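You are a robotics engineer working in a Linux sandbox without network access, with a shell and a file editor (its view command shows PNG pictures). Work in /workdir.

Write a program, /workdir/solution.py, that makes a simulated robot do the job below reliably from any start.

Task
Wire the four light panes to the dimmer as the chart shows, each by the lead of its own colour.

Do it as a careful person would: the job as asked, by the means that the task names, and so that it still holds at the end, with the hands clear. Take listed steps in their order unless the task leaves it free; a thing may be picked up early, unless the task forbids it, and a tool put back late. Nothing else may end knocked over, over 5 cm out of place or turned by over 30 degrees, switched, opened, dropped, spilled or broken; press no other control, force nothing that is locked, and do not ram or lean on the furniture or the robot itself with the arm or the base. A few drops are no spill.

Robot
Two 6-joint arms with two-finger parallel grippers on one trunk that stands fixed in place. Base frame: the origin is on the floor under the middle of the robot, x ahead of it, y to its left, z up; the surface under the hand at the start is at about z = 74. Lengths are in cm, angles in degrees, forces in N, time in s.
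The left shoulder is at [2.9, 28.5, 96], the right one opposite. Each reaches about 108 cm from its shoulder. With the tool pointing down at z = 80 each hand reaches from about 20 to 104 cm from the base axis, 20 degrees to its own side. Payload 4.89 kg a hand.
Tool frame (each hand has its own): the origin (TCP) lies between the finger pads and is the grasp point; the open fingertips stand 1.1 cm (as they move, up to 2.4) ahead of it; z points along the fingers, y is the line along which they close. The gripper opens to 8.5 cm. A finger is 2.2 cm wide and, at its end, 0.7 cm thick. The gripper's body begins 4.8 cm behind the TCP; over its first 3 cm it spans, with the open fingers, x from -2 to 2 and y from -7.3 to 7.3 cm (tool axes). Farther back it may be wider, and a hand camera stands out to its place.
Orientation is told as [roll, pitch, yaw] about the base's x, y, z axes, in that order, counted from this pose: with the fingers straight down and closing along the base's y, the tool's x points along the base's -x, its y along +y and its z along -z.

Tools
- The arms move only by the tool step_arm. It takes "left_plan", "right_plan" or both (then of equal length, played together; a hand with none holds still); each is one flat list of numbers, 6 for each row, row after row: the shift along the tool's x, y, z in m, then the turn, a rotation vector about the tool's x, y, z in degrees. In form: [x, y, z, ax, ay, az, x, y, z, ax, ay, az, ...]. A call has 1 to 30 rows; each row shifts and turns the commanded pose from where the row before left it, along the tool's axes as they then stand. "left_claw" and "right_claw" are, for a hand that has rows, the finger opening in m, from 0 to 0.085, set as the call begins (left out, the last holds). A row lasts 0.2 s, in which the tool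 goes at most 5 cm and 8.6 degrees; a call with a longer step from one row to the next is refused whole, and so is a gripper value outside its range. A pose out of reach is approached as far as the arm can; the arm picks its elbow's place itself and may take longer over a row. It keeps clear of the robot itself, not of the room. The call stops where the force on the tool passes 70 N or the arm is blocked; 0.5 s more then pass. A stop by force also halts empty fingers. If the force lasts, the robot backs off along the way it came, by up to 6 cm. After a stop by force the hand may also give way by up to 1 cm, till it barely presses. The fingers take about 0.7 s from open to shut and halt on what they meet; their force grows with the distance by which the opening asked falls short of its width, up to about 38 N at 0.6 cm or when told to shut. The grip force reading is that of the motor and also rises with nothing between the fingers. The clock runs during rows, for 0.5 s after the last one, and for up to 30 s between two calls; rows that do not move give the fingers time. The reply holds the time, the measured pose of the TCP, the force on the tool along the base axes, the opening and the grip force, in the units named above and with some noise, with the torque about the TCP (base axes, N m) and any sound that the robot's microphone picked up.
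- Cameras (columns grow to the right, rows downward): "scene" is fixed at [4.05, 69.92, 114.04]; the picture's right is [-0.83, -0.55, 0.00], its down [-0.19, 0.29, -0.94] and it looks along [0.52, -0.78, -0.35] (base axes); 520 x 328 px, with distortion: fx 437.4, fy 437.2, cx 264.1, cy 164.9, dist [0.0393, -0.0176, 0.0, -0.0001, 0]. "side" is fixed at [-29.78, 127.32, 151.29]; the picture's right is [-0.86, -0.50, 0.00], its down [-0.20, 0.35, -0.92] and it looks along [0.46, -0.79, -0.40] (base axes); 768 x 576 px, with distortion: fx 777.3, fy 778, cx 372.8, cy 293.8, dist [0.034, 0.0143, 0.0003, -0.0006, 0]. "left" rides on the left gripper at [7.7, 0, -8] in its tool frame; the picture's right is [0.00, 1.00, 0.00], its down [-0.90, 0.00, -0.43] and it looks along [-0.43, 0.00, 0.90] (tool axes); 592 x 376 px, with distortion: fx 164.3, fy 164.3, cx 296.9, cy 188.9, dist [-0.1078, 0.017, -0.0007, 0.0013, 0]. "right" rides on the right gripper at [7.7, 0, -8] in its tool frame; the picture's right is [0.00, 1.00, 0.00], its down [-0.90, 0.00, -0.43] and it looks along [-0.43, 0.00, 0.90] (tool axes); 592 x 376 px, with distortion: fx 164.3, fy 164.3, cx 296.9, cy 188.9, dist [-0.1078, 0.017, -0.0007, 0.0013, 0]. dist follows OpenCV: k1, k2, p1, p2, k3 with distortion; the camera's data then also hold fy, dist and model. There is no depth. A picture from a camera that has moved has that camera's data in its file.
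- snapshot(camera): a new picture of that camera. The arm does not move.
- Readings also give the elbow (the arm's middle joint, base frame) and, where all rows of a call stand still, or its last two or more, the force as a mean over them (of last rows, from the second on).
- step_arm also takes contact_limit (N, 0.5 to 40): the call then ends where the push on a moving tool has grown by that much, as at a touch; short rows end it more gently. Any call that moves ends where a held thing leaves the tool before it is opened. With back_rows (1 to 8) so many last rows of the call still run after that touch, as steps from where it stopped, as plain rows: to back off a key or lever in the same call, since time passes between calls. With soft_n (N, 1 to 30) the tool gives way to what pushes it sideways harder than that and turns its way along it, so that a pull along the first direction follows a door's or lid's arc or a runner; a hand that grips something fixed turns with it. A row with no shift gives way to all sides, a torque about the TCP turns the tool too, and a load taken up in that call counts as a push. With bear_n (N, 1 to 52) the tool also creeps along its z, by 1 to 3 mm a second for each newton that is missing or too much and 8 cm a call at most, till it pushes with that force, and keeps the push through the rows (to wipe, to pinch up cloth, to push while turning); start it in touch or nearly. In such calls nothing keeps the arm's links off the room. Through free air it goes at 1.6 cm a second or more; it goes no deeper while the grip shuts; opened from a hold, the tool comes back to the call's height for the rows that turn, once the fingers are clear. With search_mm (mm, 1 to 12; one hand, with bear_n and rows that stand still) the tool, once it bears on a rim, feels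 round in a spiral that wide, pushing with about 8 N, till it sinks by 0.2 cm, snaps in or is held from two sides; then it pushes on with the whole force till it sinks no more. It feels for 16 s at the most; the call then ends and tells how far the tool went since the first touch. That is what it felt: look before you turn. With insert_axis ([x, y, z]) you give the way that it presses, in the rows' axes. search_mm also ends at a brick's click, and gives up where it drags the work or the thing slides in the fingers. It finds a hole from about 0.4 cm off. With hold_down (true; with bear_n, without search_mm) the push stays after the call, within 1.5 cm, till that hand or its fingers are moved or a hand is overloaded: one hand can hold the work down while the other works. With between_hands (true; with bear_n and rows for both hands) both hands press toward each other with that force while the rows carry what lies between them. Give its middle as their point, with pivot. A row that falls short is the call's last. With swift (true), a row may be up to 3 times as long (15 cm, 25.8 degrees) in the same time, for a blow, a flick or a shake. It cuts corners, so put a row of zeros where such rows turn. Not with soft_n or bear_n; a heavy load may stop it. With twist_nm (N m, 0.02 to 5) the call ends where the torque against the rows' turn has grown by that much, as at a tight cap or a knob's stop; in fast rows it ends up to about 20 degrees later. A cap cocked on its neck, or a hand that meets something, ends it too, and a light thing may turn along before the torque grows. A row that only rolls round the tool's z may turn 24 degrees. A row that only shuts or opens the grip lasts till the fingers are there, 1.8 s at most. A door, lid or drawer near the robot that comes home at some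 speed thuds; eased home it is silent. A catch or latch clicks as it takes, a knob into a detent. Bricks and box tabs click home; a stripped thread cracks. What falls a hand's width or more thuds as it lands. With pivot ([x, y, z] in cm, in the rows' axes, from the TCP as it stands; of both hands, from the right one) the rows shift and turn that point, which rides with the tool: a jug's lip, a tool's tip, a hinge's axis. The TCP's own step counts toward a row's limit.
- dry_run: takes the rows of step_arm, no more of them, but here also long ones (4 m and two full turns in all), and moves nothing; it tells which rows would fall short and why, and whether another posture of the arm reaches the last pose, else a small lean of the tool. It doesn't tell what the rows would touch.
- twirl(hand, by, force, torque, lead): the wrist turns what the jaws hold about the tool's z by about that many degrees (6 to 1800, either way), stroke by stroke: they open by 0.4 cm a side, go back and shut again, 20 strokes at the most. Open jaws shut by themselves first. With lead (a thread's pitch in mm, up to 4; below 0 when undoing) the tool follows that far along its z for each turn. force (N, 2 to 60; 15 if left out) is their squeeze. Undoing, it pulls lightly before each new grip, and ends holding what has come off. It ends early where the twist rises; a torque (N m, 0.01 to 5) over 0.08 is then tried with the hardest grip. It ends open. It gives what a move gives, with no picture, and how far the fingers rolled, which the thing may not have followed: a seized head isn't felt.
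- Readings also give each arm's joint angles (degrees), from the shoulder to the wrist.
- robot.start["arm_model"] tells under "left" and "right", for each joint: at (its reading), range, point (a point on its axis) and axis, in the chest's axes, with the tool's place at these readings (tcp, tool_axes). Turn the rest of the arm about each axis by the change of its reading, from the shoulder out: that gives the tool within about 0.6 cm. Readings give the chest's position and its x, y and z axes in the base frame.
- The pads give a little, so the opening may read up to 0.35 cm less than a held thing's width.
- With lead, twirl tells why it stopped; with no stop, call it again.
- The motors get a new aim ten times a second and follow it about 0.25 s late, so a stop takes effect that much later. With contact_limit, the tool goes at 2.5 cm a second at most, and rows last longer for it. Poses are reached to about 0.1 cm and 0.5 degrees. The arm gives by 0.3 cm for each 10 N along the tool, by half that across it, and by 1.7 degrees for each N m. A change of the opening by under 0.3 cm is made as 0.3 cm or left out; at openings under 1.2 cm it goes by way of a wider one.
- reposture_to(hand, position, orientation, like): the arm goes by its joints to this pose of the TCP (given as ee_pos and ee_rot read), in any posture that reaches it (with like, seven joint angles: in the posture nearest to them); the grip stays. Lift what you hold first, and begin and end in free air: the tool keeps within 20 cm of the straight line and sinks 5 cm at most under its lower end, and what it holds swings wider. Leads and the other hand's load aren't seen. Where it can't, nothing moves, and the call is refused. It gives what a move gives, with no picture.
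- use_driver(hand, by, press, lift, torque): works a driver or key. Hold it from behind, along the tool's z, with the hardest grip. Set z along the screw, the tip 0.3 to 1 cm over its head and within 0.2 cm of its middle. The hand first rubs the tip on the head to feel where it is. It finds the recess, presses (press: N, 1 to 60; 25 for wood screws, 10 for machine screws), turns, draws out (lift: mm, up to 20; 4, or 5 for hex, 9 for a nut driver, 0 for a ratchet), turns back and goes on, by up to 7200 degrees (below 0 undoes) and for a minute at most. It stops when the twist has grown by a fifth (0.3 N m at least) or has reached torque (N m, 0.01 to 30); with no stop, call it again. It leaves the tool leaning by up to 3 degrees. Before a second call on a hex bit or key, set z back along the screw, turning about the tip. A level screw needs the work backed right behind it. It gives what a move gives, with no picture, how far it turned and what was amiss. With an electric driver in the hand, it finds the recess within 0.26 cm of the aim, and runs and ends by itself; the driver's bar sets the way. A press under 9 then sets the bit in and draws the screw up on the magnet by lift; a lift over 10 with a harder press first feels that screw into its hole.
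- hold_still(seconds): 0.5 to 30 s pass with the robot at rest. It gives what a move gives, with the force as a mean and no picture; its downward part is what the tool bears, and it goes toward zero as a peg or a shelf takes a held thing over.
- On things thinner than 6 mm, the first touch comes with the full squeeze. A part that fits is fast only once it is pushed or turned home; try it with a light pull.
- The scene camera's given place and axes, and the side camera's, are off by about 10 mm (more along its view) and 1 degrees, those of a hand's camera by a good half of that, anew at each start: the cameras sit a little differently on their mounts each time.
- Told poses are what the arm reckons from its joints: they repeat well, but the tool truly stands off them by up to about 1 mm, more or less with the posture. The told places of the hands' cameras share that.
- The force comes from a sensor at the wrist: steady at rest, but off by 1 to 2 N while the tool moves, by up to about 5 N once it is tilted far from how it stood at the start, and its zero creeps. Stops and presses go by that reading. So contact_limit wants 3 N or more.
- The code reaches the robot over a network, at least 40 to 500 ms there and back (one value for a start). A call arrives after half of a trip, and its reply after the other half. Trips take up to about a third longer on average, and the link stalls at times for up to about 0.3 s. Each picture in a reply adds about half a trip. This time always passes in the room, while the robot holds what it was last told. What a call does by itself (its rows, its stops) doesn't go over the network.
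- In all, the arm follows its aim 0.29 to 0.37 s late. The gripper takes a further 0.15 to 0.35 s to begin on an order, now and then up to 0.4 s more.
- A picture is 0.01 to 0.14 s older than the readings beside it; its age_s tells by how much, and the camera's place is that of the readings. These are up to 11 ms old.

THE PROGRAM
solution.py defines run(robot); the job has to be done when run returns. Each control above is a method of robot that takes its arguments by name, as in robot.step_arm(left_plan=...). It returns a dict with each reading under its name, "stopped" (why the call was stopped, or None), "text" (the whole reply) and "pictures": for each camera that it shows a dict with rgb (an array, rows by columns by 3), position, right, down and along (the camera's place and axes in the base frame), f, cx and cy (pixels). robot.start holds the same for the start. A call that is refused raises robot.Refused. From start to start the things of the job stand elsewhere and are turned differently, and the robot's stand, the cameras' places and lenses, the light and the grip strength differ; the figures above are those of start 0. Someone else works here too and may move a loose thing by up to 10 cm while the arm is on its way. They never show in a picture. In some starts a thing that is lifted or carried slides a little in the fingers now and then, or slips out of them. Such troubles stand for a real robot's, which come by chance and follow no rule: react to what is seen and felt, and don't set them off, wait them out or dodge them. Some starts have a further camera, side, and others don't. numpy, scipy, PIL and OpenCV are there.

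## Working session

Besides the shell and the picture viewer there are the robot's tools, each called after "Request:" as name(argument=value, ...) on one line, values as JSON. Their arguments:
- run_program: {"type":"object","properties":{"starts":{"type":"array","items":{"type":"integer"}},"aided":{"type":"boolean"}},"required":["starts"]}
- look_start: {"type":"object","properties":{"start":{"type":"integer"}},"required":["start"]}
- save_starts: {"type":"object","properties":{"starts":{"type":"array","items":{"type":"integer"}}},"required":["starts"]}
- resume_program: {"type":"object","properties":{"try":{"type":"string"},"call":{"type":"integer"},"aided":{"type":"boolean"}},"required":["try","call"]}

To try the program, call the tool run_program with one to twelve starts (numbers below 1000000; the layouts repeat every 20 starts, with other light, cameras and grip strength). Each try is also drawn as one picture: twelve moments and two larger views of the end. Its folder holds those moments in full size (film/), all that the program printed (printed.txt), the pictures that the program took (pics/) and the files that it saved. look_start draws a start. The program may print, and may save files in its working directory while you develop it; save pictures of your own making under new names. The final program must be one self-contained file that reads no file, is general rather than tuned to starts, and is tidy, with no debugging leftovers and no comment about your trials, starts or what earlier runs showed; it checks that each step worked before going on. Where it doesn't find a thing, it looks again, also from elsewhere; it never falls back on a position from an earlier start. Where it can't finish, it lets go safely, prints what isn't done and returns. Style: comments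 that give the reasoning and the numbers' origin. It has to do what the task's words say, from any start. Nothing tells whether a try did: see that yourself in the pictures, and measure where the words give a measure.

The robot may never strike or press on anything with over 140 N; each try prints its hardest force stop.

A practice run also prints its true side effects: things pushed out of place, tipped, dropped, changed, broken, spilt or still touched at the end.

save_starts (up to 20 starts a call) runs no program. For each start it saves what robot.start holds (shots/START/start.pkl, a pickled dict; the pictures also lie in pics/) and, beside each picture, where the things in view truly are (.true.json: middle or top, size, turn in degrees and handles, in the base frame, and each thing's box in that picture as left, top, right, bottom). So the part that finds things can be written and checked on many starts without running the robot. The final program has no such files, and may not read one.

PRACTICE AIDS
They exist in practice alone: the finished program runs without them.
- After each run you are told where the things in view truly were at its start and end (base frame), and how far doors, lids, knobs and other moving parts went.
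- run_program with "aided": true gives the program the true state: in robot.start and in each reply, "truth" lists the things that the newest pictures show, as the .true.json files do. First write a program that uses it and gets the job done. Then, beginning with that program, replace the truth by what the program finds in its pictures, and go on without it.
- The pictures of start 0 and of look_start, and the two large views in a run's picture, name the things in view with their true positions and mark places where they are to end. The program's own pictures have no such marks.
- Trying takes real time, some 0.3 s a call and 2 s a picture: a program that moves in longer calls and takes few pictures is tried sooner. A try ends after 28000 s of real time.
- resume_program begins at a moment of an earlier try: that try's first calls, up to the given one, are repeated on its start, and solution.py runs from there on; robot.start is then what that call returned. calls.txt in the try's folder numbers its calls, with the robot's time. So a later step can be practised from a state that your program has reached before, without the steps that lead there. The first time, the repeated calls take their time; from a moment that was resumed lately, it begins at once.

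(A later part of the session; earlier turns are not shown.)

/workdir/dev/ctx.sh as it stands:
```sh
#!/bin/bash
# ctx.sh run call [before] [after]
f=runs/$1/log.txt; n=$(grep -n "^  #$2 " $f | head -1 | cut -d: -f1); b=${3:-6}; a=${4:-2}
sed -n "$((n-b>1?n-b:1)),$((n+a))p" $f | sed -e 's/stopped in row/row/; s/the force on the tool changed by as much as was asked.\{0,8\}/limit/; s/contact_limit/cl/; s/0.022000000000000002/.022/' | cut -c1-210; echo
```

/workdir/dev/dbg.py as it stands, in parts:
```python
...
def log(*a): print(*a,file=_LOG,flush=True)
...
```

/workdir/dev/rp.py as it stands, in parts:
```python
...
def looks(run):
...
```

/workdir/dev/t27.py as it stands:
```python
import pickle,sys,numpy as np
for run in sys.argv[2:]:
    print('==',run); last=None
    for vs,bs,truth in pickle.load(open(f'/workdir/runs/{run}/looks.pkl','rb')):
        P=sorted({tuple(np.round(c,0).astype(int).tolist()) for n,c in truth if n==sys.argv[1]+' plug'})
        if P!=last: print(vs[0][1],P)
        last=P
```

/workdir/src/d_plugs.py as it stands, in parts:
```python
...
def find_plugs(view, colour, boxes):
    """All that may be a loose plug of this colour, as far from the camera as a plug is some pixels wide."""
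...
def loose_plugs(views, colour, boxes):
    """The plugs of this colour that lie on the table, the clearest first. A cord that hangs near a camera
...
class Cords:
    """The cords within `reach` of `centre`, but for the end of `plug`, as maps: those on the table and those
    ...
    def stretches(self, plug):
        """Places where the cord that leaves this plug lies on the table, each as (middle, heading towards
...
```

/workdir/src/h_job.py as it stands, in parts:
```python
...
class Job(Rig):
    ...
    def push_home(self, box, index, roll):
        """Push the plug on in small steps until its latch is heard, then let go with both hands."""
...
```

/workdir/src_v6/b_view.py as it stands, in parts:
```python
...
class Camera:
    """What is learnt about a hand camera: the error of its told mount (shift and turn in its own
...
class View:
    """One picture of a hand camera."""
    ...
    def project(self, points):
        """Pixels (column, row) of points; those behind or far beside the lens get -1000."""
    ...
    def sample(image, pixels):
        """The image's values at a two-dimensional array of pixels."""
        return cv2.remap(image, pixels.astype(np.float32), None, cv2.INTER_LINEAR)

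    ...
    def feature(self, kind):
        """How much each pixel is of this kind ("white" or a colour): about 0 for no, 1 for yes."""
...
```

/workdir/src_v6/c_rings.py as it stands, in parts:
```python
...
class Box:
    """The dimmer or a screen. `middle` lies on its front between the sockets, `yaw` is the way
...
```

```bash
cd /workdir; dev/ctx.sh 042_start200 283 48 8 | grep -v "cl': 12\|cl': 8" | cut -c1-150; dev/ctx.sh 042_start203 403 42 8 | grep -v "cl': 12\|cl': 8" | cut -c1-150
```

```text
  #240 t476/488 L 1r [50.02,-12.15,76.48] [0.2,0.1,22.5] F[0.5,-0.6,0.0] g1.07 {'left_claw': 0.0} 
> plug_in (Box(white [59.62,-0.42,78.26] -0.9 [1]) 0)
  #241 t483/499 L 8r [49.86,-6.28,86.44] [-0.1,-8.2,16.5] F[0.1,-0.8,-0.6] g1.07 {'cl': 4.5} 
  #242 t486/504 L 3r [49.72,-0.48,87.98] [0.4,-16.2,9.6] F[-0.3,-0.7,-0.6] g1.07 {'cl': 4.5} 
  #243 t489/510 L 3r [49.50,5.22,89.47] [-0.3,-24.4,3.4] F[-0.2,-0.9,-0.9] g1.07 {'cl': 4.5} 
  #244 t492/514 L 3r [49.38,9.15,90.48] [0.0,-30.3,-0.9] F[-0.8,-1.1,-1.6] g1.07 {'cl': 4.5} 
  #245 snap left
< follow_box True Box(white [59.67,-0.43,78.26] -1.0 [1])
> hold_box (Box(white [59.67,-0.43,78.26] -1.0 [1]) 0)
  #246 t496/521 R 16r [63.89,-3.44,86.11] [0.2,0.0,-0.9] F[-0.5,-1.2,0.0] g0.0 {'right_claw': 0.0} 
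  #247 t498/522 R 1r [64.15,-3.66,83.75] [0.2,0.0,-0.9] F[-0.1,-0.6,0.4] g0.0 {'cl': 6} 
  #248 t500/523 R 7r [64.11,-3.57,82.99] [0.0,0.5,-0.9] F[-0.9,-0.8,0.6] g0.0 {'cl': 4} STOP row 7 (right hand): limit
  #249 t501/525 R 5r [64.09,-3.57,82.97] [0.0,0.1,-1.0] F[-12.7,-7.2,44.5] g0.0 {'bear_n': 45.0, 'hold_down': True, 'insert_axis': [-0.0, -0.0, 1.0]} 
  #250 t503/527 R 7r [64.03,-3.59,82.97] [0.4,-0.9,-1.0] F[10.6,1.6,44.6] g0.0 {'bear_n': 45.0, 'hold_down': True, 'insert_axis': [-0.0, -0.0, 1.0]} 
< hold_box -12.00 
  #251 t507/534 L 5r [54.73,9.07,86.65] [-0.1,-30.3,-0.9] F[-0.6,-1.1,-1.5] g1.07 {'cl': 4.5}  rF[11,2,45]
  #252 snap left
> find_hole (Box(white [59.66,-0.44,78.25] -1.0 [1]) 0 -12.00)
  #253 t508/537 L 2r [55.14,8.37,86.10] [-3.9,-19.9,-1.3] F[-0.4,-0.2,-0.9] g1.07 {'cl': 4.5}  rF[10,2,45]
  #254 t509/538 L 2r [55.57,7.68,85.60] [-8.4,-10.4,-0.6] F[0.3,0.3,-0.5] g1.07 {'cl': 4.5}  rF[10,2,45]
  #255 t510/540 L 2r [56.02,6.87,84.96] [-11.5,0.3,-1.2] F[0.7,-0.1,-0.3] g1.07 {'cl': 4.5}  rF[10,2,45]
  #256 t513/544 L 3r [56.04,6.90,80.11] [-12.3,-0.1,-0.8] F[0.6,-0.2,0.0] g1.07 {'cl': 4.5}  rF[10,2,45]
  #258 t517/549 L 13r [57.08,6.94,80.11] [-12.1,0.5,-1.1] F[-1.3,-1.3,-0.7] g1.07 {'cl': 11} STOP row 12 (left hand): limit rF[10,2,45]
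  #259 t518/551 L 2r [56.35,6.94,80.16] [-11.9,0.0,-1.0] F[1.2,-0.4,-0.9] g1.07   rF[10,1,45]
  #261 t522/555 L 12r [57.31,6.98,80.46] [-12.0,0.0,-0.8] F[0.5,2.8,0.4] g1.07 {'cl': 11} STOP row 11 (left hand): limit rF[10,2,45]
  #262 t523/557 L 2r [56.30,6.90,80.37] [-12.1,0.1,-1.0] F[1.6,0.0,0.0] g1.07   rF[10,1,45]
  #264 t526/561 L 13r [57.09,6.90,79.86] [-11.9,0.4,-1.2] F[-1.9,-0.8,-0.2] g1.07 {'cl': 11} STOP row 11 (left hand): limit rF[10,2,45]
  #265 t528/563 L 2r [56.39,6.93,79.85] [-12.2,-0.3,-1.1] F[0.8,0.0,-0.5] g1.07   rF[10,1,45]
  #267 t531/568 L 13r [57.12,7.11,80.37] [-12.0,0.6,-1.3] F[1.1,-1.0,-0.3] g1.07 {'cl': 11} STOP row 11 (left hand): limit rF[10,1,45]
  #268 t532/569 L 2r [56.36,7.17,80.30] [-11.8,0.1,-1.3] F[1.5,-0.2,-1.1] g1.07   rF[10,1,45]
  #270 t536/574 L 13r [57.06,6.67,80.03] [-12.3,0.5,-0.9] F[-1.5,0.0,-0.9] g1.07 {'cl': 11} STOP row 12 (left hand): limit rF[10,1,45]
  #271 t537/575 L 2r [56.38,6.66,80.06] [-12.1,0.0,-0.9] F[1.1,0.1,-0.1] g1.07   rF[9,2,45]
  #273 t541/580 L 13r [57.05,6.67,80.23] [-11.8,0.2,-1.1] F[-2.2,-1.1,0.1] g1.07 {'cl': 11} STOP row 11 (left hand): limit rF[9,1,45]
  #274 t542/581 L 2r [56.37,6.68,80.25] [-11.8,0.1,-1.1] F[1.3,-0.1,-0.5] g1.07   rF[9,1,45]
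  #276 t546/586 L 13r [57.09,7.18,79.96] [-12.2,0.6,-1.2] F[-1.4,-0.5,-0.9] g1.07 {'cl': 11} STOP row 11 (left hand): limit rF[9,1,45]
  #277 t547/588 L 2r [56.45,7.19,79.97] [-12.0,0.1,-1.2] F[1.4,-0.1,-0.6] g1.07   rF[9,1,46]
  #279 t552/594 L 14r [57.27,6.95,80.50] [-11.5,0.5,-1.0] F[0.2,3.2,-0.8] g1.07 {'cl': 11} STOP row 14 (left hand): limit rF[9,1,45]
  #280 t553/595 L 2r [56.37,6.92,80.75] [-11.7,-0.2,-1.0] F[1.4,-0.1,-0.6] g1.07   rF[9,1,45]
  #283 t558/602 L 13r [57.04,6.88,79.62] [-12.2,0.3,-1.2] F[-1.8,-0.9,-1.1] g1.07 {'cl': 11} STOP row 12 (left hand): limit rF[9,1,45]
! TROUBLE in find_hole : the pin did not find the socket
! TROUBLE in plug_in : the pin did not find the socket
  #284 t559/604 R 3r [63.34,-3.81,85.12] [-0.1,0.3,-1.1] F[-0.4,-0.8,0.2] g0.0  
  #285 t563/606 R 16r [36.00,-38.00,118.02] [0.0,0.0,0.0] F[-1.2,-0.6,-0.1] g2.2 {'right_claw': 0.022} 
> put_down ()
  #286 t567/613 L 6r [57.09,6.91,80.67] [-12.1,0.2,-1.1] F[0.8,0.0,-0.5] g1.07 {'cl': 4.5} STOP row 2 (left hand): limit
  #287 t568/614 L 1r [57.10,6.91,79.62] [-12.1,0.2,-1.1] F[0.9,-0.4,-0.4] g1.07 {'cl': 10} 
! TROUBLE in carry : a cord holds the hand back

  #363 t871/776 L 20r [58.45,2.70,85.82] [0.1,0.1,-2.1] F[-0.4,-0.1,-0.1] g0.0 {'left_claw': 0.0} 
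  #364 t873/777 L 1r [58.56,2.72,83.89] [0.0,0.1,-2.6] F[-0.4,0.3,0.8] g0.0 {'cl': 6} 
  #365 t875/778 L 8r [58.60,2.64,82.98] [0.1,0.1,-2.1] F[0.3,-0.1,1.7] g0.0 {'cl': 4} STOP row 7 (left hand): limit
  #366 t877/780 L 5r [58.60,2.64,82.97] [0.0,0.0,-2.1] F[-12.6,5.5,43.9] g0.0 {'bear_n': 45.0, 'hold_down': True, 'insert_axis': [-0.0, -0.0, 1.0]} 
  #367 t880/782 L 7r [58.56,2.67,82.98] [-0.6,-0.9,-2.0] F[10.3,-3.2,44.6] g0.0 {'bear_n': 45.0, 'hold_down': True, 'insert_axis': [-0.0, -0.0, 1.0]} 
< hold_box 12.00 
  #368 t884/788 R 5r [48.51,-9.50,86.66] [0.0,-30.1,-1.9] F[-1.3,-0.7,1.0] g1.09 {'cl': 4.5}  lF[10,-3,45]
  #369 snap right
> find_hole (Box(white [53.96,-0.24,78.25] -2.2 [0, 1]) 3 12.00)
  #370 t887/793 R 2r [49.06,-8.78,86.09] [4.0,-19.8,-2.4] F[-0.6,-0.4,0.2] g1.09 {'cl': 4.5}  lF[10,-3,46]
  #371 t888/795 R 2r [49.44,-8.08,85.61] [7.9,-10.3,-1.9] F[-1.1,0.1,-0.5] g1.09 {'cl': 4.5}  lF[10,-3,45]
  #372 t890/797 R 2r [49.95,-7.39,84.96] [12.1,0.1,-2.3] F[-0.3,0.5,-1.2] g1.09 {'cl': 4.5}  lF[10,-3,45]
  #373 t893/802 R 3r [49.95,-7.44,80.09] [12.1,0.1,-2.3] F[-0.4,0.9,-0.9] g1.09 {'cl': 4.5}  lF[10,-3,45]
  #375 t898/809 R 14r [51.11,-7.39,80.11] [11.6,0.1,-1.7] F[-3.0,0.0,-1.4] g1.09 {'cl': 11} STOP row 13 (right hand): limit lF[10,-3,45]
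  #376 t899/811 R 2r [50.25,-7.37,80.06] [11.7,0.0,-1.7] F[-0.2,0.3,-0.9] g1.09   lF[9,-3,45]
  #379 t906/820 R 13r [50.77,-7.37,79.69] [12.3,-13.2,-5.4] F[-3.9,-0.8,-1.2] g1.09 {'cl': 11} STOP row 12 (right hand): limit lF[10,-3,45]
  #380 t907/822 R 2r [50.11,-7.31,79.73] [12.1,-13.9,-5.4] F[-0.2,0.2,-1.0] g1.09   lF[10,-3,45]
  #382 t911/828 R 13r [50.77,-7.38,80.04] [12.5,-13.3,-5.0] F[-3.8,-0.2,-1.1] g1.09 {'cl': 11} STOP row 11 (right hand): limit lF[9,-1,45]
  #383 t913/829 R 2r [50.17,-7.33,80.00] [12.5,-13.5,-5.0] F[-0.4,0.0,-0.7] g1.09   lF[9,-0,46]
  #385 t918/836 R 13r [50.78,-7.37,79.46] [12.5,-13.4,-5.4] F[-2.9,-0.2,-1.3] g1.09 {'cl': 11} STOP row 13 (right hand): limit lF[9,-0,45]
  #386 t919/838 R 2r [50.11,-7.36,79.48] [12.6,-13.6,-5.4] F[-0.3,0.1,-0.6] g1.09   lF[9,-0,45]
  #388 t924/843 R 13r [50.80,-7.11,79.87] [12.1,-13.5,-5.1] F[-3.5,-0.7,-1.0] g1.09 {'cl': 11} STOP row 12 (right hand): limit lF[9,-0,45]
  #389 t925/845 R 2r [50.13,-7.08,79.87] [12.3,-14.0,-5.2] F[-0.7,0.0,-1.0] g1.09   lF[9,-0,45]
  #391 t930/851 R 13r [50.76,-7.56,79.61] [12.1,-13.5,-5.1] F[-3.4,-0.4,-1.1] g1.09 {'cl': 11} STOP row 12 (right hand): limit lF[9,-0,46]
  #392 t932/853 R 2r [50.13,-7.54,79.60] [12.2,-13.6,-5.1] F[0.1,-0.2,-0.3] g1.09   lF[9,-0,45]
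  #394 t936/859 R 13r [50.77,-7.56,79.92] [12.1,-13.2,-5.1] F[-3.6,-1.0,-1.0] g1.09 {'cl': 11} STOP row 12 (right hand): limit lF[9,-0,46]
  #395 t938/860 R 2r [50.12,-7.55,79.91] [12.3,-13.7,-5.2] F[-0.3,0.5,-1.2] g1.09   lF[8,-0,46]
  #397 t942/866 R 13r [50.78,-7.08,79.63] [12.2,-13.3,-5.2] F[-2.8,-0.2,-0.6] g1.09 {'cl': 11} STOP row 11 (right hand): limit lF[8,-1,45]
  #398 t944/868 R 2r [50.12,-7.05,79.59] [12.2,-13.4,-5.2] F[-0.8,0.1,-0.3] g1.09   lF[9,-0,46]
  #400 t948/874 R 13r [50.78,-7.37,80.28] [12.3,-13.5,-5.2] F[-3.4,-0.3,-0.8] g1.09 {'cl': 11} STOP row 12 (right hand): limit lF[9,-0,45]
  #401 t950/876 R 2r [50.08,-7.36,80.34] [12.4,-13.6,-5.2] F[-0.3,0.6,-1.2] g1.09   lF[9,-0,46]
  #403 t955/882 R 13r [51.06,-7.31,79.16] [12.5,-13.5,-5.2] F[-2.2,-0.9,-1.6] g1.09 {'cl': 11} STOP row 13 (right hand): limit lF[9,0,45]
! TROUBLE in find_hole : the pin did not find the socket
! TROUBLE in plug_in : the pin did not find the socket
  #404 t957/884 L 3r [57.81,2.90,85.25] [-0.1,-0.1,-2.0] F[0.2,0.0,-0.3] g0.0  
  #405 t962/887 L 20r [36.10,37.91,118.11] [0.1,0.2,-0.2] F[0.4,0.2,-0.5] g2.21 {'left_claw': 0.022} 
> put_down ()
  #406 t966/893 R 5r [51.10,-7.34,79.21] [12.4,-13.6,-5.3] F[-2.6,-3.8,-0.3] g1.09 {'cl': 4.5} STOP row 1 (right hand): limit
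! TROUBLE in carry : a cord holds the hand back
  #407 t967/895 R 5r [51.12,-7.35,79.31] [12.5,-13.7,-5.2] F[0.0,0.4,-1.4] g1.09 {'cl': 4.5} STOP row 1 (right hand): limit
```

```bash
cd /workdir && grep -v "^  #" runs/042_start206/log.txt | grep -v "follow_box\|look_over" | sed -n '/> plug_in/,$p' | tail -62 | head -40 | cut -c1-200; python dev/t27.py red 042_start206 | tail -8
```

```text
> haul_in (red)
< haul_in False 
< choose None 
> haul_in (red)
< haul_in False 
< choose None 
> haul_in (red)
< haul_in False 
< choose None 
> haul_in (red)
< haul_in False 
< choose None 
> haul_in (red)
< haul_in False 
< choose None 
> haul_in (red)
< haul_in False 
< choose None 
> haul_in (red)
< haul_in False 
< choose None 
> haul_in (red)
< haul_in False 
< choose None 
> haul_in (red)
< haul_in False 
< choose None 
> haul_in (red)
< haul_in False 
< choose None 
> haul_in (red)
< haul_in False 
< choose None 
> haul_in (red)
< haul_in False 
< choose None 
> haul_in (red)
< haul_in False 
< choose None 
> haul_in (red)
== 042_start206
63 []
```

View /workdir/runs/042_start206/film.png

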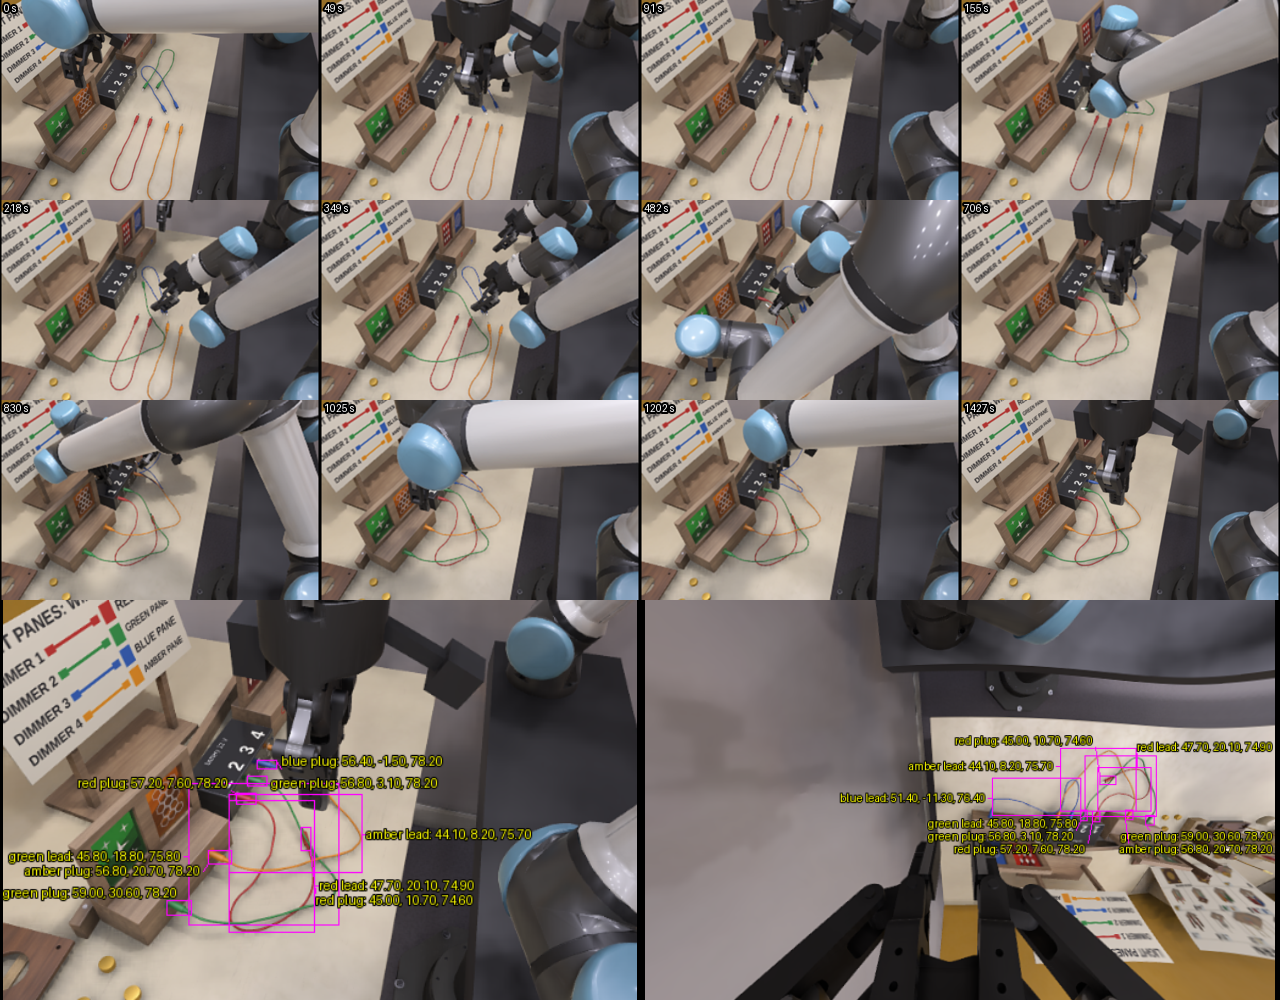

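```bash
cd /workdir && grep -v "^  #" runs/042_start206/log.txt | grep -n "red" | grep -v "follow_box\|haul_in" | cut -c1-190 | tail -22; grep -n "choose None" runs/042_start206/log.txt | head -2; ls runs/042_start206/pics/*.png | tail -12 | xargs -n1 basename | tr '\n' ' '; cat dev/pic.py; cat dev/mkw7.py; cat dev/t27.py
```

```text
9:< pairings ((Plug(red [45.53,12.70,74.55] h-90 s0.94) red 0) (Plug(red [50.35,12.61,74.55] h-92 s0.95) white 0))
12:< pairings ((Plug(blue [42.50,5.25,74.55] h126 s0.96) red 1) (Plug(blue [38.55,2.41,74.55] h122 s0.97) white 2))
28:< pairings ((Plug(red [45.53,12.65,74.55] h-90 s0.93) red 0) (Plug(red [50.34,12.59,74.55] h-92 s0.94) white 0))
39:< pairings ((Plug(red [45.53,12.66,74.55] h-90 s0.94) red 0) (Plug(red [50.34,12.64,74.55] h-92 s0.95) white 0))
57:< pairings ((Plug(red [50.39,12.67,74.55] h-90 s0.94) white 0))
59:< grasp_for Grasp(left red [50.39,12.67] h-90 s0.94 to=('white', 0) [50.39,12.92,76.47] [0,0,-90] o2.2) Plug(red [50.39,12.67,74.55] h-90 s0.94)
60:< choose Grasp(left red [50.39,12.67] h-90 s0.94 to=('white', 0) [50.39,12.92,76.47] [0,0,-90] o2.2) 
61:> take (Grasp(left red [50.39,12.67] h-90 s0.94 to=('white', 0) [50.39,12.92,76.47] [0,0,-90] o2.2))
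62:< aim Grasp(left red [50.33,12.32] h-92 s0.96 to=('white', 0) [50.34,12.57,76.47] [0,0,-92] o2.2) 
63:< aim Grasp(left red [50.33,12.27] h-92 s0.97 to=('white', 0) [50.34,12.52,76.47] [0,0,-92] o2.2) 
114:< pairings ((Plug(blue [43.00,5.53,74.55] h110 s0.97) red 1) (Plug(blue [39.94,-1.73,74.55] h99 s0.97) white 2))
115:< grasp_for Grasp(right blue [43.00,5.53] h110 s0.97 to=('red', 1) [43.08,5.29,76.47] [0,0,110] o2.2) Plug(blue [43.00,5.53,74.55] h110 s0.97)
116:< choose Grasp(right blue [43.00,5.53] h110 s0.97 to=('red', 1) [43.08,5.29,76.47] [0,0,110] o2.2) 
117:> take (Grasp(right blue [43.00,5.53] h110 s0.97 to=('red', 1) [43.08,5.29,76.47] [0,0,110] o2.2))
118:< aim Grasp(right blue [42.67,5.57] h110 s0.97 to=('red', 1) [42.75,5.33,76.47] [0,0,110] o2.2) 
119:< aim Grasp(right blue [42.62,5.55] h110 s0.96 to=('red', 1) [42.70,5.31,76.47] [0,0,110] o2.2) 
120:> plug_in (Box(red [57.09,-23.28,78.25] -7.7 []) 1)
122:> hold_box (Box(red [57.11,-23.27,78.28] -7.5 []) 1)
124:> find_hole (Box(red [57.08,-23.25,78.27] -7.7 []) 1 -0.00)
125:> push_home (Box(red [57.08,-23.25,78.27] -7.7 []) 1 -0.00)
563:< choose None 
580:< choose None 
703_left.png 704_right.png 707_left.png 708_right.png 713_left.png 714_right.png 717_left.png 718_right.png 724_left.png 725_right.png 728_left.png 729_right.png # pic.py run scale cols call...: tiles the pictures of these calls (upper part), enlarged
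import sys,re,glob,os,cv2,numpy as np
run=sys.argv[1]; sc=float(sys.argv[2]); cols=int(sys.argv[3])
fs=[f for f in sorted(glob.glob(f'/workdir/runs/{run}/pics/*.png'),key=lambda f:int(os.path.basename(f).split('_')[0])) if not os.path.basename(f).startswith('000') and ('left' in f or 'right' in f)]
calls=[int(m.group(1)) for m in re.finditer(r'#(\d+) snap',open(f'/workdir/runs/{run}/log.txt').read())]
assert len(fs)==len(calls),(len(fs),len(calls))
T=[]
for a in sys.argv[4:]:
    c=int(a.rstrip('c')); k=int(np.argmin(np.abs(np.array(calls)-c))); im=cv2.imread(fs[k])
    im=cv2.resize(im[100:250,197:397],None,fx=sc*2.96,fy=sc*2.96*260/444,interpolation=cv2.INTER_CUBIC) if a.endswith('cc') else cv2.resize(im[95:225,149:445],None,fx=2*sc,fy=2*sc,interpolation=cv2.INTER_CUBIC) if a.endswith('c') else cv2.resize(im[:260],None,fx=sc,fy=sc,interpolation=cv2.INTER_CUBIC)
    cv2.putText(im,f'#{calls[k]}',(3,14),0,.5,(0,255,255),1); T.append(im)
T+=[T[0]*0]*(-len(T)%cols)
cv2.imwrite('/tmp/a.png',np.vstack([np.hstack(T[i:i+cols]) for i in range(0,len(T),cols)]))
# mkw7.py run:call ... -> dev/w7.py, a resume harness with the job's state at these calls
import sys,pickle,re,numpy as np
C=[]
for a in sys.argv[1:]:
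    run,call=a.split(':'); call=int(call)
    L=pickle.load(open(f'/workdir/runs/{run}/looks.pkl','rb'))
    k=min(range(len(L)),key=lambda k:abs(L[k][0][0][1]-call)); vs,bs,_=L[k]
    t=float([l for l in open(f'/workdir/runs/{run}/calls.txt') if l.split()[0]==str(call)][0].split()[1])
    near=min(c[0] for _,_,T in L[:k+1] for n,c in T if 'plug' in n and 74<c[2]<75)
    C.append((t,[(v[2].tolist(),v[3].tolist()) for v in vs[:2]],[(b[0],b[1].tolist(),float(b[2]),b[3]) for b in bs],near))
open('/workdir/dev/w7.py','w').write(f'''
CASES={C!r}
def _run(robot):
    J=Job(robot)
    _,cams,bs,J.nearest=min(CASES,key=lambda c:abs(c[0]-robot.start['t']))
    for h,(m,w) in zip(HANDS,cams): J.cameras[h].mount[:]=m; J.cameras[h].white=np.array(w,np.float32)
    for k,m,y,p in bs: J.boxes.append(Box(k,m,y)); J.boxes[-1].plugged=p
    J.wanted=[(J.boxes[0],i,c) for i,c in enumerate(('red','green','blue','amber'))]+[(b,i,c) for b in J.boxes[1:] for i,c in enumerate(b.kinds)]
    try: J.wire()
    except Trouble as t: print('Giving up:',t)
    J.stand_clear(); J.report()
''')
import pickle,sys,numpy as np
for run in sys.argv[2:]:
    print('==',run); last=None
    for vs,bs,truth in pickle.load(open(f'/workdir/runs/{run}/looks.pkl','rb')):
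        P=sorted({tuple(np.round(c,0).astype(int).tolist()) for n,c in truth if n==sys.argv[1]+' plug'})
        if P!=last: print(vs[0][1],P)
        last=P
```

```bash
cd /workdir && cat > dev/probes.py <<'E'
import re,glob,sys,numpy as np
for pre in sys.argv[1:]:
  for f in sorted(glob.glob(f'/workdir/runs/{pre}*/log.txt')):
    L=open(f).read()
    for m in re.finditer(r"> find_hole \(Box\((\w+) \[(.*?)\] (\S+) .*\) (\d) (\S+)\)\n((?:  #.*\n)+)(> push_home.*\n((?:  #.*\n)+))?",L):
        mid=np.array(eval(m.group(2))); yaw=float(m.group(3)); y=np.radians(yaw); u=np.array([np.cos(y),np.sin(y),0]); v=np.array([-np.sin(y),np.cos(y),0])
        idx=int(m.group(4)); off=(1.5-idx)*4.6 if m.group(1)=='white' else (0.5-idx)*10.2
        from scipy.spatial.transform import Rotation as R
        def parse(l):
            g=re.search(r'#(\d+) .*?r \[(.*?)\] \[(.*?)\] F\[(.*?)\] g(\S+)',l); p=np.array(eval(g.group(2))); a=eval(g.group(3)); dr=14 if a[1]<-7 else 0
            A=R.from_euler('xyz',a,degrees=True).as_matrix()@np.diag([-1,1,-1]); t=p+A@[0.02*dr-2.95,0,1.92+1.4*np.sin(np.radians(dr))]-mid
            return int(g.group(1)),f"{'D' if dr else ''}({t@v-off:.2f},{t[2]:.2f}):{t@u:.2f}"
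        probes=[parse(l) for l in m.group(6).splitlines() if "'cl': 11" in l]
        n=None
        if m.group(7): n=next((k+1 for k,l in enumerate(m.group(8).splitlines()) if 'snap' in l),'X')
        if probes and (len(probes)>1 or n in('X',None) or n>9): print(f.split('/')[3][4:],probes[0][0],m.group(1),idx,'roll',m.group(5),*[p[1] for p in probes],'snap',n)
E
python dev/probes.py 042
```

```text
start200 258 white 0 roll -12.00 (0.03,-0.04):0.22 (0.09,0.33):0.47 (-0.01,-0.29):0.24 (0.19,0.21):0.26 (-0.24,-0.12):0.21 (-0.23,0.09):0.21 (0.26,-0.20):0.23 (0.06,0.34):0.41 (-0.04,-0.52):0.19 snap None
start200 363 white 0 roll -12.00 (0.02,-0.05):0.06 (0.06,0.28):0.37 (-0.01,-0.31):0.10 (0.29,0.09):0.08 (-0.22,-0.19):0.09 (-0.20,0.15):0.09 (0.21,-0.20):0.07 (0.04,0.32):0.30 (0.02,-0.60):0.07 (0.07,0.27):0.23 snap None
start200 727 white 0 roll -12.00 (0.02,-0.04):0.17 (-0.01,0.29):0.27 (-0.00,-0.31):0.15 (0.26,0.12):0.17 (-0.22,-0.19):0.17 (-0.22,0.09):0.15 (0.27,-0.16):0.16 (0.00,0.59):0.16 (-0.02,-0.61):0.15 snap None
start200 909 white 0 roll -12.00 (0.05,-0.03):0.10 (0.06,0.37):0.30 (0.04,-0.34):0.09 (0.31,0.14):0.11 (-0.23,-0.18):0.10 (-0.24,0.14):0.09 (0.31,-0.15):0.08 (0.06,0.38):0.28 (0.07,-0.62):0.10 snap None
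start200 1070 white 2 roll 12.00 (0.01,0.05):0.30 D(-0.07,0.03):0.33 D(-0.06,0.04):0.47 D(0.02,-0.33):-0.01 (-0.13,0.34):0.54 (-0.02,-0.39):0.31 (0.16,0.06):0.33 (-0.23,-0.17):0.33 (-0.20,0.17):0.39 (0.24,-0.15):0.31 (-0.14,0.32):0.67 snap 13
start200 1192 white 0 roll -12.00 (-0.01,-0.01):0.74 snap 10
start202 70 green 0 roll 0.00 (0.00,0.07):0.17 (-0.05,0.30):0.17 (0.07,-0.28):0.25 (0.19,0.18):0.17 (-0.22,-0.18):0.15 (-0.21,0.15):0.15 (0.19,-0.23):0.88 snap 6
start202 153 white 1 roll 0.00 (0.05,0.03):0.29 D(0.03,0.02):-0.04 (0.12,0.05):0.67 snap 15
start202 215 red 0 roll 0.00 (-0.06,-0.10):0.18 (-0.05,0.26):0.17 (-0.06,-0.35):0.16 (0.16,-0.01):0.91 snap 5
start202 444 green 1 roll -0.00 (0.01,0.01):0.24 (0.09,0.26):0.22 (0.12,-0.24):0.92 snap 11
start203 375 white 3 roll 12.00 (0.06,-0.03):0.37 D(-0.04,-0.10):0.21 D(-0.02,0.26):0.21 D(-0.03,-0.32):0.23 D(0.23,0.10):0.24 D(-0.22,-0.16):0.22 D(-0.22,0.13):0.22 D(0.26,-0.15):0.21 D(-0.03,0.51):0.23 D(0.05,-0.61):0.51 snap None
start210 316 green 0 roll 0.00 (-0.03,0.01):0.11 (-0.06,0.12):0.44 (0.09,-0.31):0.05 (0.22,0.08):0.05 (-0.23,-0.17):0.03 (-0.09,0.17):0.37 (0.24,-0.15):0.00 (-0.02,0.44):0.02 (-0.03,-0.62):0.02 (-0.08,0.15):0.39 snap 13
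```

```bash
cd /workdir && sed -n '555,566p' runs/042_start206/log.txt | cut -c1-100; cat > dev/t30.py <<'E'
import sys,pickle,json,glob,os,re,numpy as np,cv2
exec(''.join(open(f).read() for f in sorted(glob.glob('/workdir/src/[a-x]_*.py'))))
def load(run):
    fs=[f for f in sorted(glob.glob(f'/workdir/runs/{run}/pics/*.png'),key=lambda f:int(os.path.basename(f).split('_')[0])) if not os.path.basename(f).startswith('000') and ('left' in f or 'right' in f)]
    for vs,bs,truth in pickle.load(open(f'/workdir/runs/{run}/looks.pkl','rb')):
        views=[]
        for k,call,mount,white in vs:
            p=json.load(open(fs[k][:-4]+'.json')); p=p.get('camera',p); p['rgb']=cv2.imread(fs[k])[...,::-1]
            c=Camera(); c.mount=mount; c.white=white; views.append(View(p,c))
        boxes=[]
        for k,m,y,pl in bs: boxes.append(Box(k,m,y)); boxes[-1].plugged=pl
        yield vs[0][1],views,boxes,truth
if __name__=='__main__':
    run,colour,lo,hi=sys.argv[1],sys.argv[2],int(sys.argv[3]),int(sys.argv[4]); x,y=map(float,sys.argv[5:7]); T=[]
    for call,views,boxes,_ in load(run):
        if lo<=call<=hi:
            print(call,[[(p.middle[:2].round(1).tolist(),round(p.heading),round(p.score,2)) for p in find_plugs(v,colour,boxes)] for v in views],'=>',[(p.middle[:2].round(1).tolist(),round(p.score,2)) for p in loose_plugs(views,colour,boxes)])
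            X,Y=np.meshgrid(x+np.arange(6,-6,-.05),y+np.arange(8,-8,-.05),indexing='ij'); P=np.stack([X,Y,X*0+74.55],-1)
            T.append(np.hstack([v.sample(v.rgb,v.project(P)) for v in views]))
    cv2.imwrite('/tmp/a.png',np.vstack(T[:4])[...,::-1])
E
python dev/t30.py 042_start206 red 400 470 45 11
```

```text
  #413 snap right
< follow_box True Box(white [57.65,0.68,78.26] -5.1 [1, 0, 3, 2])
< follow_box True Box(red [57.01,-23.25,78.24] -8.1 [1])
< follow_box True Box(green [58.86,25.42,78.27] -13.1 [0, 1])
  #414 t865/801 R 8r [47.01,-13.24,98.02] [-0.1,-0.1,0.2] F[0.5,-0.3,-0.5] g8.53 {'right_claw': 0.08
  #415 t867/802 L 8r [46.94,14.64,98.08] [0.2,-0.1,0.0] F[0.4,-0.1,-0.2] g8.53 {'left_claw': 0.085} 
  #416 snap left
  #417 snap right
< choose None 
> haul_in (red)
< haul_in False 
  #418 t873/806 R 11r [36.04,-38.05,117.97] [0.0,0.0,0.2] F[1.7,0.2,-0.2] g2.23 {'right_claw': 0.022
412 [[([45.0, 10.5], -48, 0.79), ([58.2, 6.9], 159, 0.72)], [([44.8, 11.1], -62, 0.8), ([57.8, 14.0], 174, 0.67)], [([44.9, 10.7], -68, 0.45)], [([44.8, 11.0], -56, 0.84)]] => [([44.9, 10.8], np.float64(0.7)), ([57.8, 14.2], np.float64(0.35))]
422 [[([45.1, 10.6], -48, 0.8), ([58.3, 7.0], 159, 0.75)], [([44.9, 11.1], -62, 0.81), ([58.5, 14.0], 176, 0.6)], [([45.1, 10.6], -51, 0.58)], [([44.8, 10.9], -57, 0.6)]] => [([45.0, 10.8], np.float64(0.69)), ([58.6, 13.9], np.float64(0.32))]
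432 [[([45.1, 10.5], -48, 0.79), ([58.2, 7.0], 159, 0.74)], [([44.8, 11.0], -62, 0.81), ([57.6, 13.9], 176, 0.64)], [], [([44.8, 11.1], -60, 0.85)]] => [([44.9, 11.0], np.float64(0.67)), ([57.9, 13.9], np.float64(0.17))]
442 [[([45.1, 10.6], -48, 0.8), ([58.2, 7.0], 158, 0.74)], [([44.8, 11.1], -63, 0.8), ([57.7, 14.0], 176, 0.66)], [], [([44.8, 10.8], -51, 0.7)]] => [([44.9, 10.9], np.float64(0.64)), ([57.8, 14.2], np.float64(0.19))]
452 [[([45.1, 10.6], -48, 0.8), ([58.3, 7.0], 159, 0.75)], [([44.8, 11.1], -62, 0.82), ([58.0, 13.9], 174, 0.65)], [], [([44.8, 11.1], -64, 0.86)]] => [([44.9, 10.9], np.float64(0.7)), ([57.9, 14.0], np.float64(0.33))]
462 [[([45.1, 10.6], -48, 0.8), ([58.1, 7.0], 159, 0.73)], [([44.8, 11.1], -62, 0.81), ([58.3, 13.9], 178, 0.57)], [([44.9, 10.7], -68, 0.48)], [([44.8, 11.0], -56, 0.86)]] => [([45.0, 10.8], np.float64(0.71)), ([58.5, 6.6], np.float64(0.37)), ([58.2, 14.0], np.float64(0.29))][ WARN:0@7.624] global loadsave.cpp:1063 imwrite_ Unsupported depth image for selected encoder is fallbacked to CV_8U.
```

View /tmp/a.png

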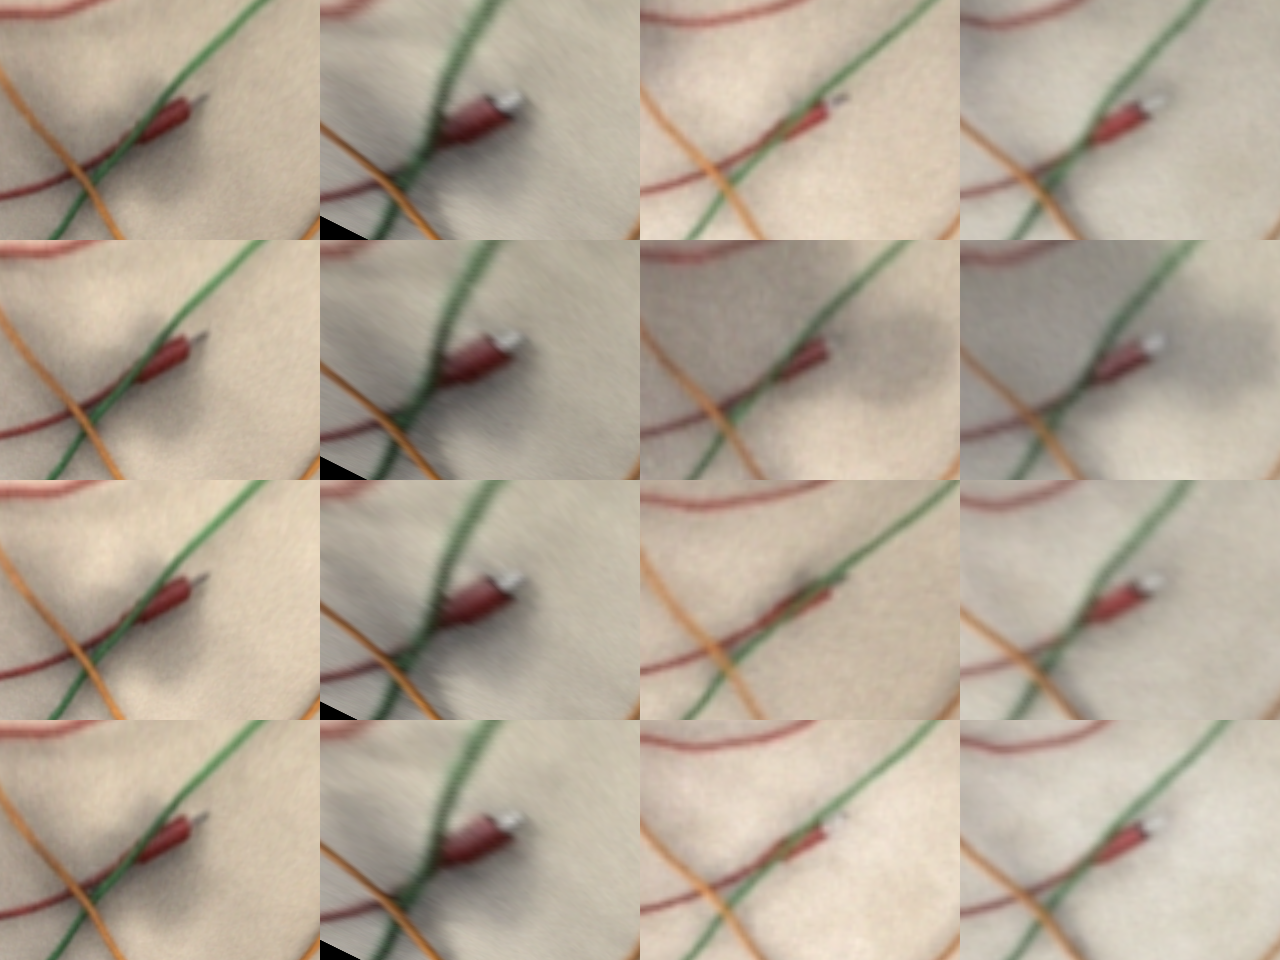

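```bash
cd /workdir && cat > dev/t31.py <<'E'
import sys; sys.path.insert(0,'/workdir/dev')
from t30 import *
run,colour,lo,hi=sys.argv[1],sys.argv[2],int(sys.argv[3]),int(sys.argv[4]); T=[]
for call,views,boxes,_ in load(run):
    if lo<=call<=hi:
        plug=loose_plugs(views,colour,boxes)[0]; C=Cords(views,boxes,plug.middle,13.0)
        print(call,len(list(C.stretches(plug))),[(m[:2].round(1).tolist(),round(far,1)) for m,h,far,s in C.stretches(plug)][:6])
        im=np.zeros(C.places.shape[:2]+(3,),np.uint8)
        for c,bgr in dict(green=(0,160,0),amber=(0,160,255),blue=(255,0,0),red=(0,0,255)).items(): im[C.all[c]]=bgr
        P=np.dstack([C.places,np.full(C.places.shape[:2],74.15)])
        T.append(np.hstack([cv2.resize(np.ascontiguousarray(i[::-1,::-1]),(300,300)) for i in [im]+[np.repeat((255*np.clip(v.sample(v.feature(colour),v.project(P))*2,0,1)).astype(np.uint8)[...,None],3,2) for v in views]]))
cv2.imwrite('/tmp/a.png',np.vstack(T[:3]))
E
python dev/t31.py 042_start206 red 400 460
```

```text
412 0 []
422 0 []
432 0 []
442 0 []
452 0 []
```

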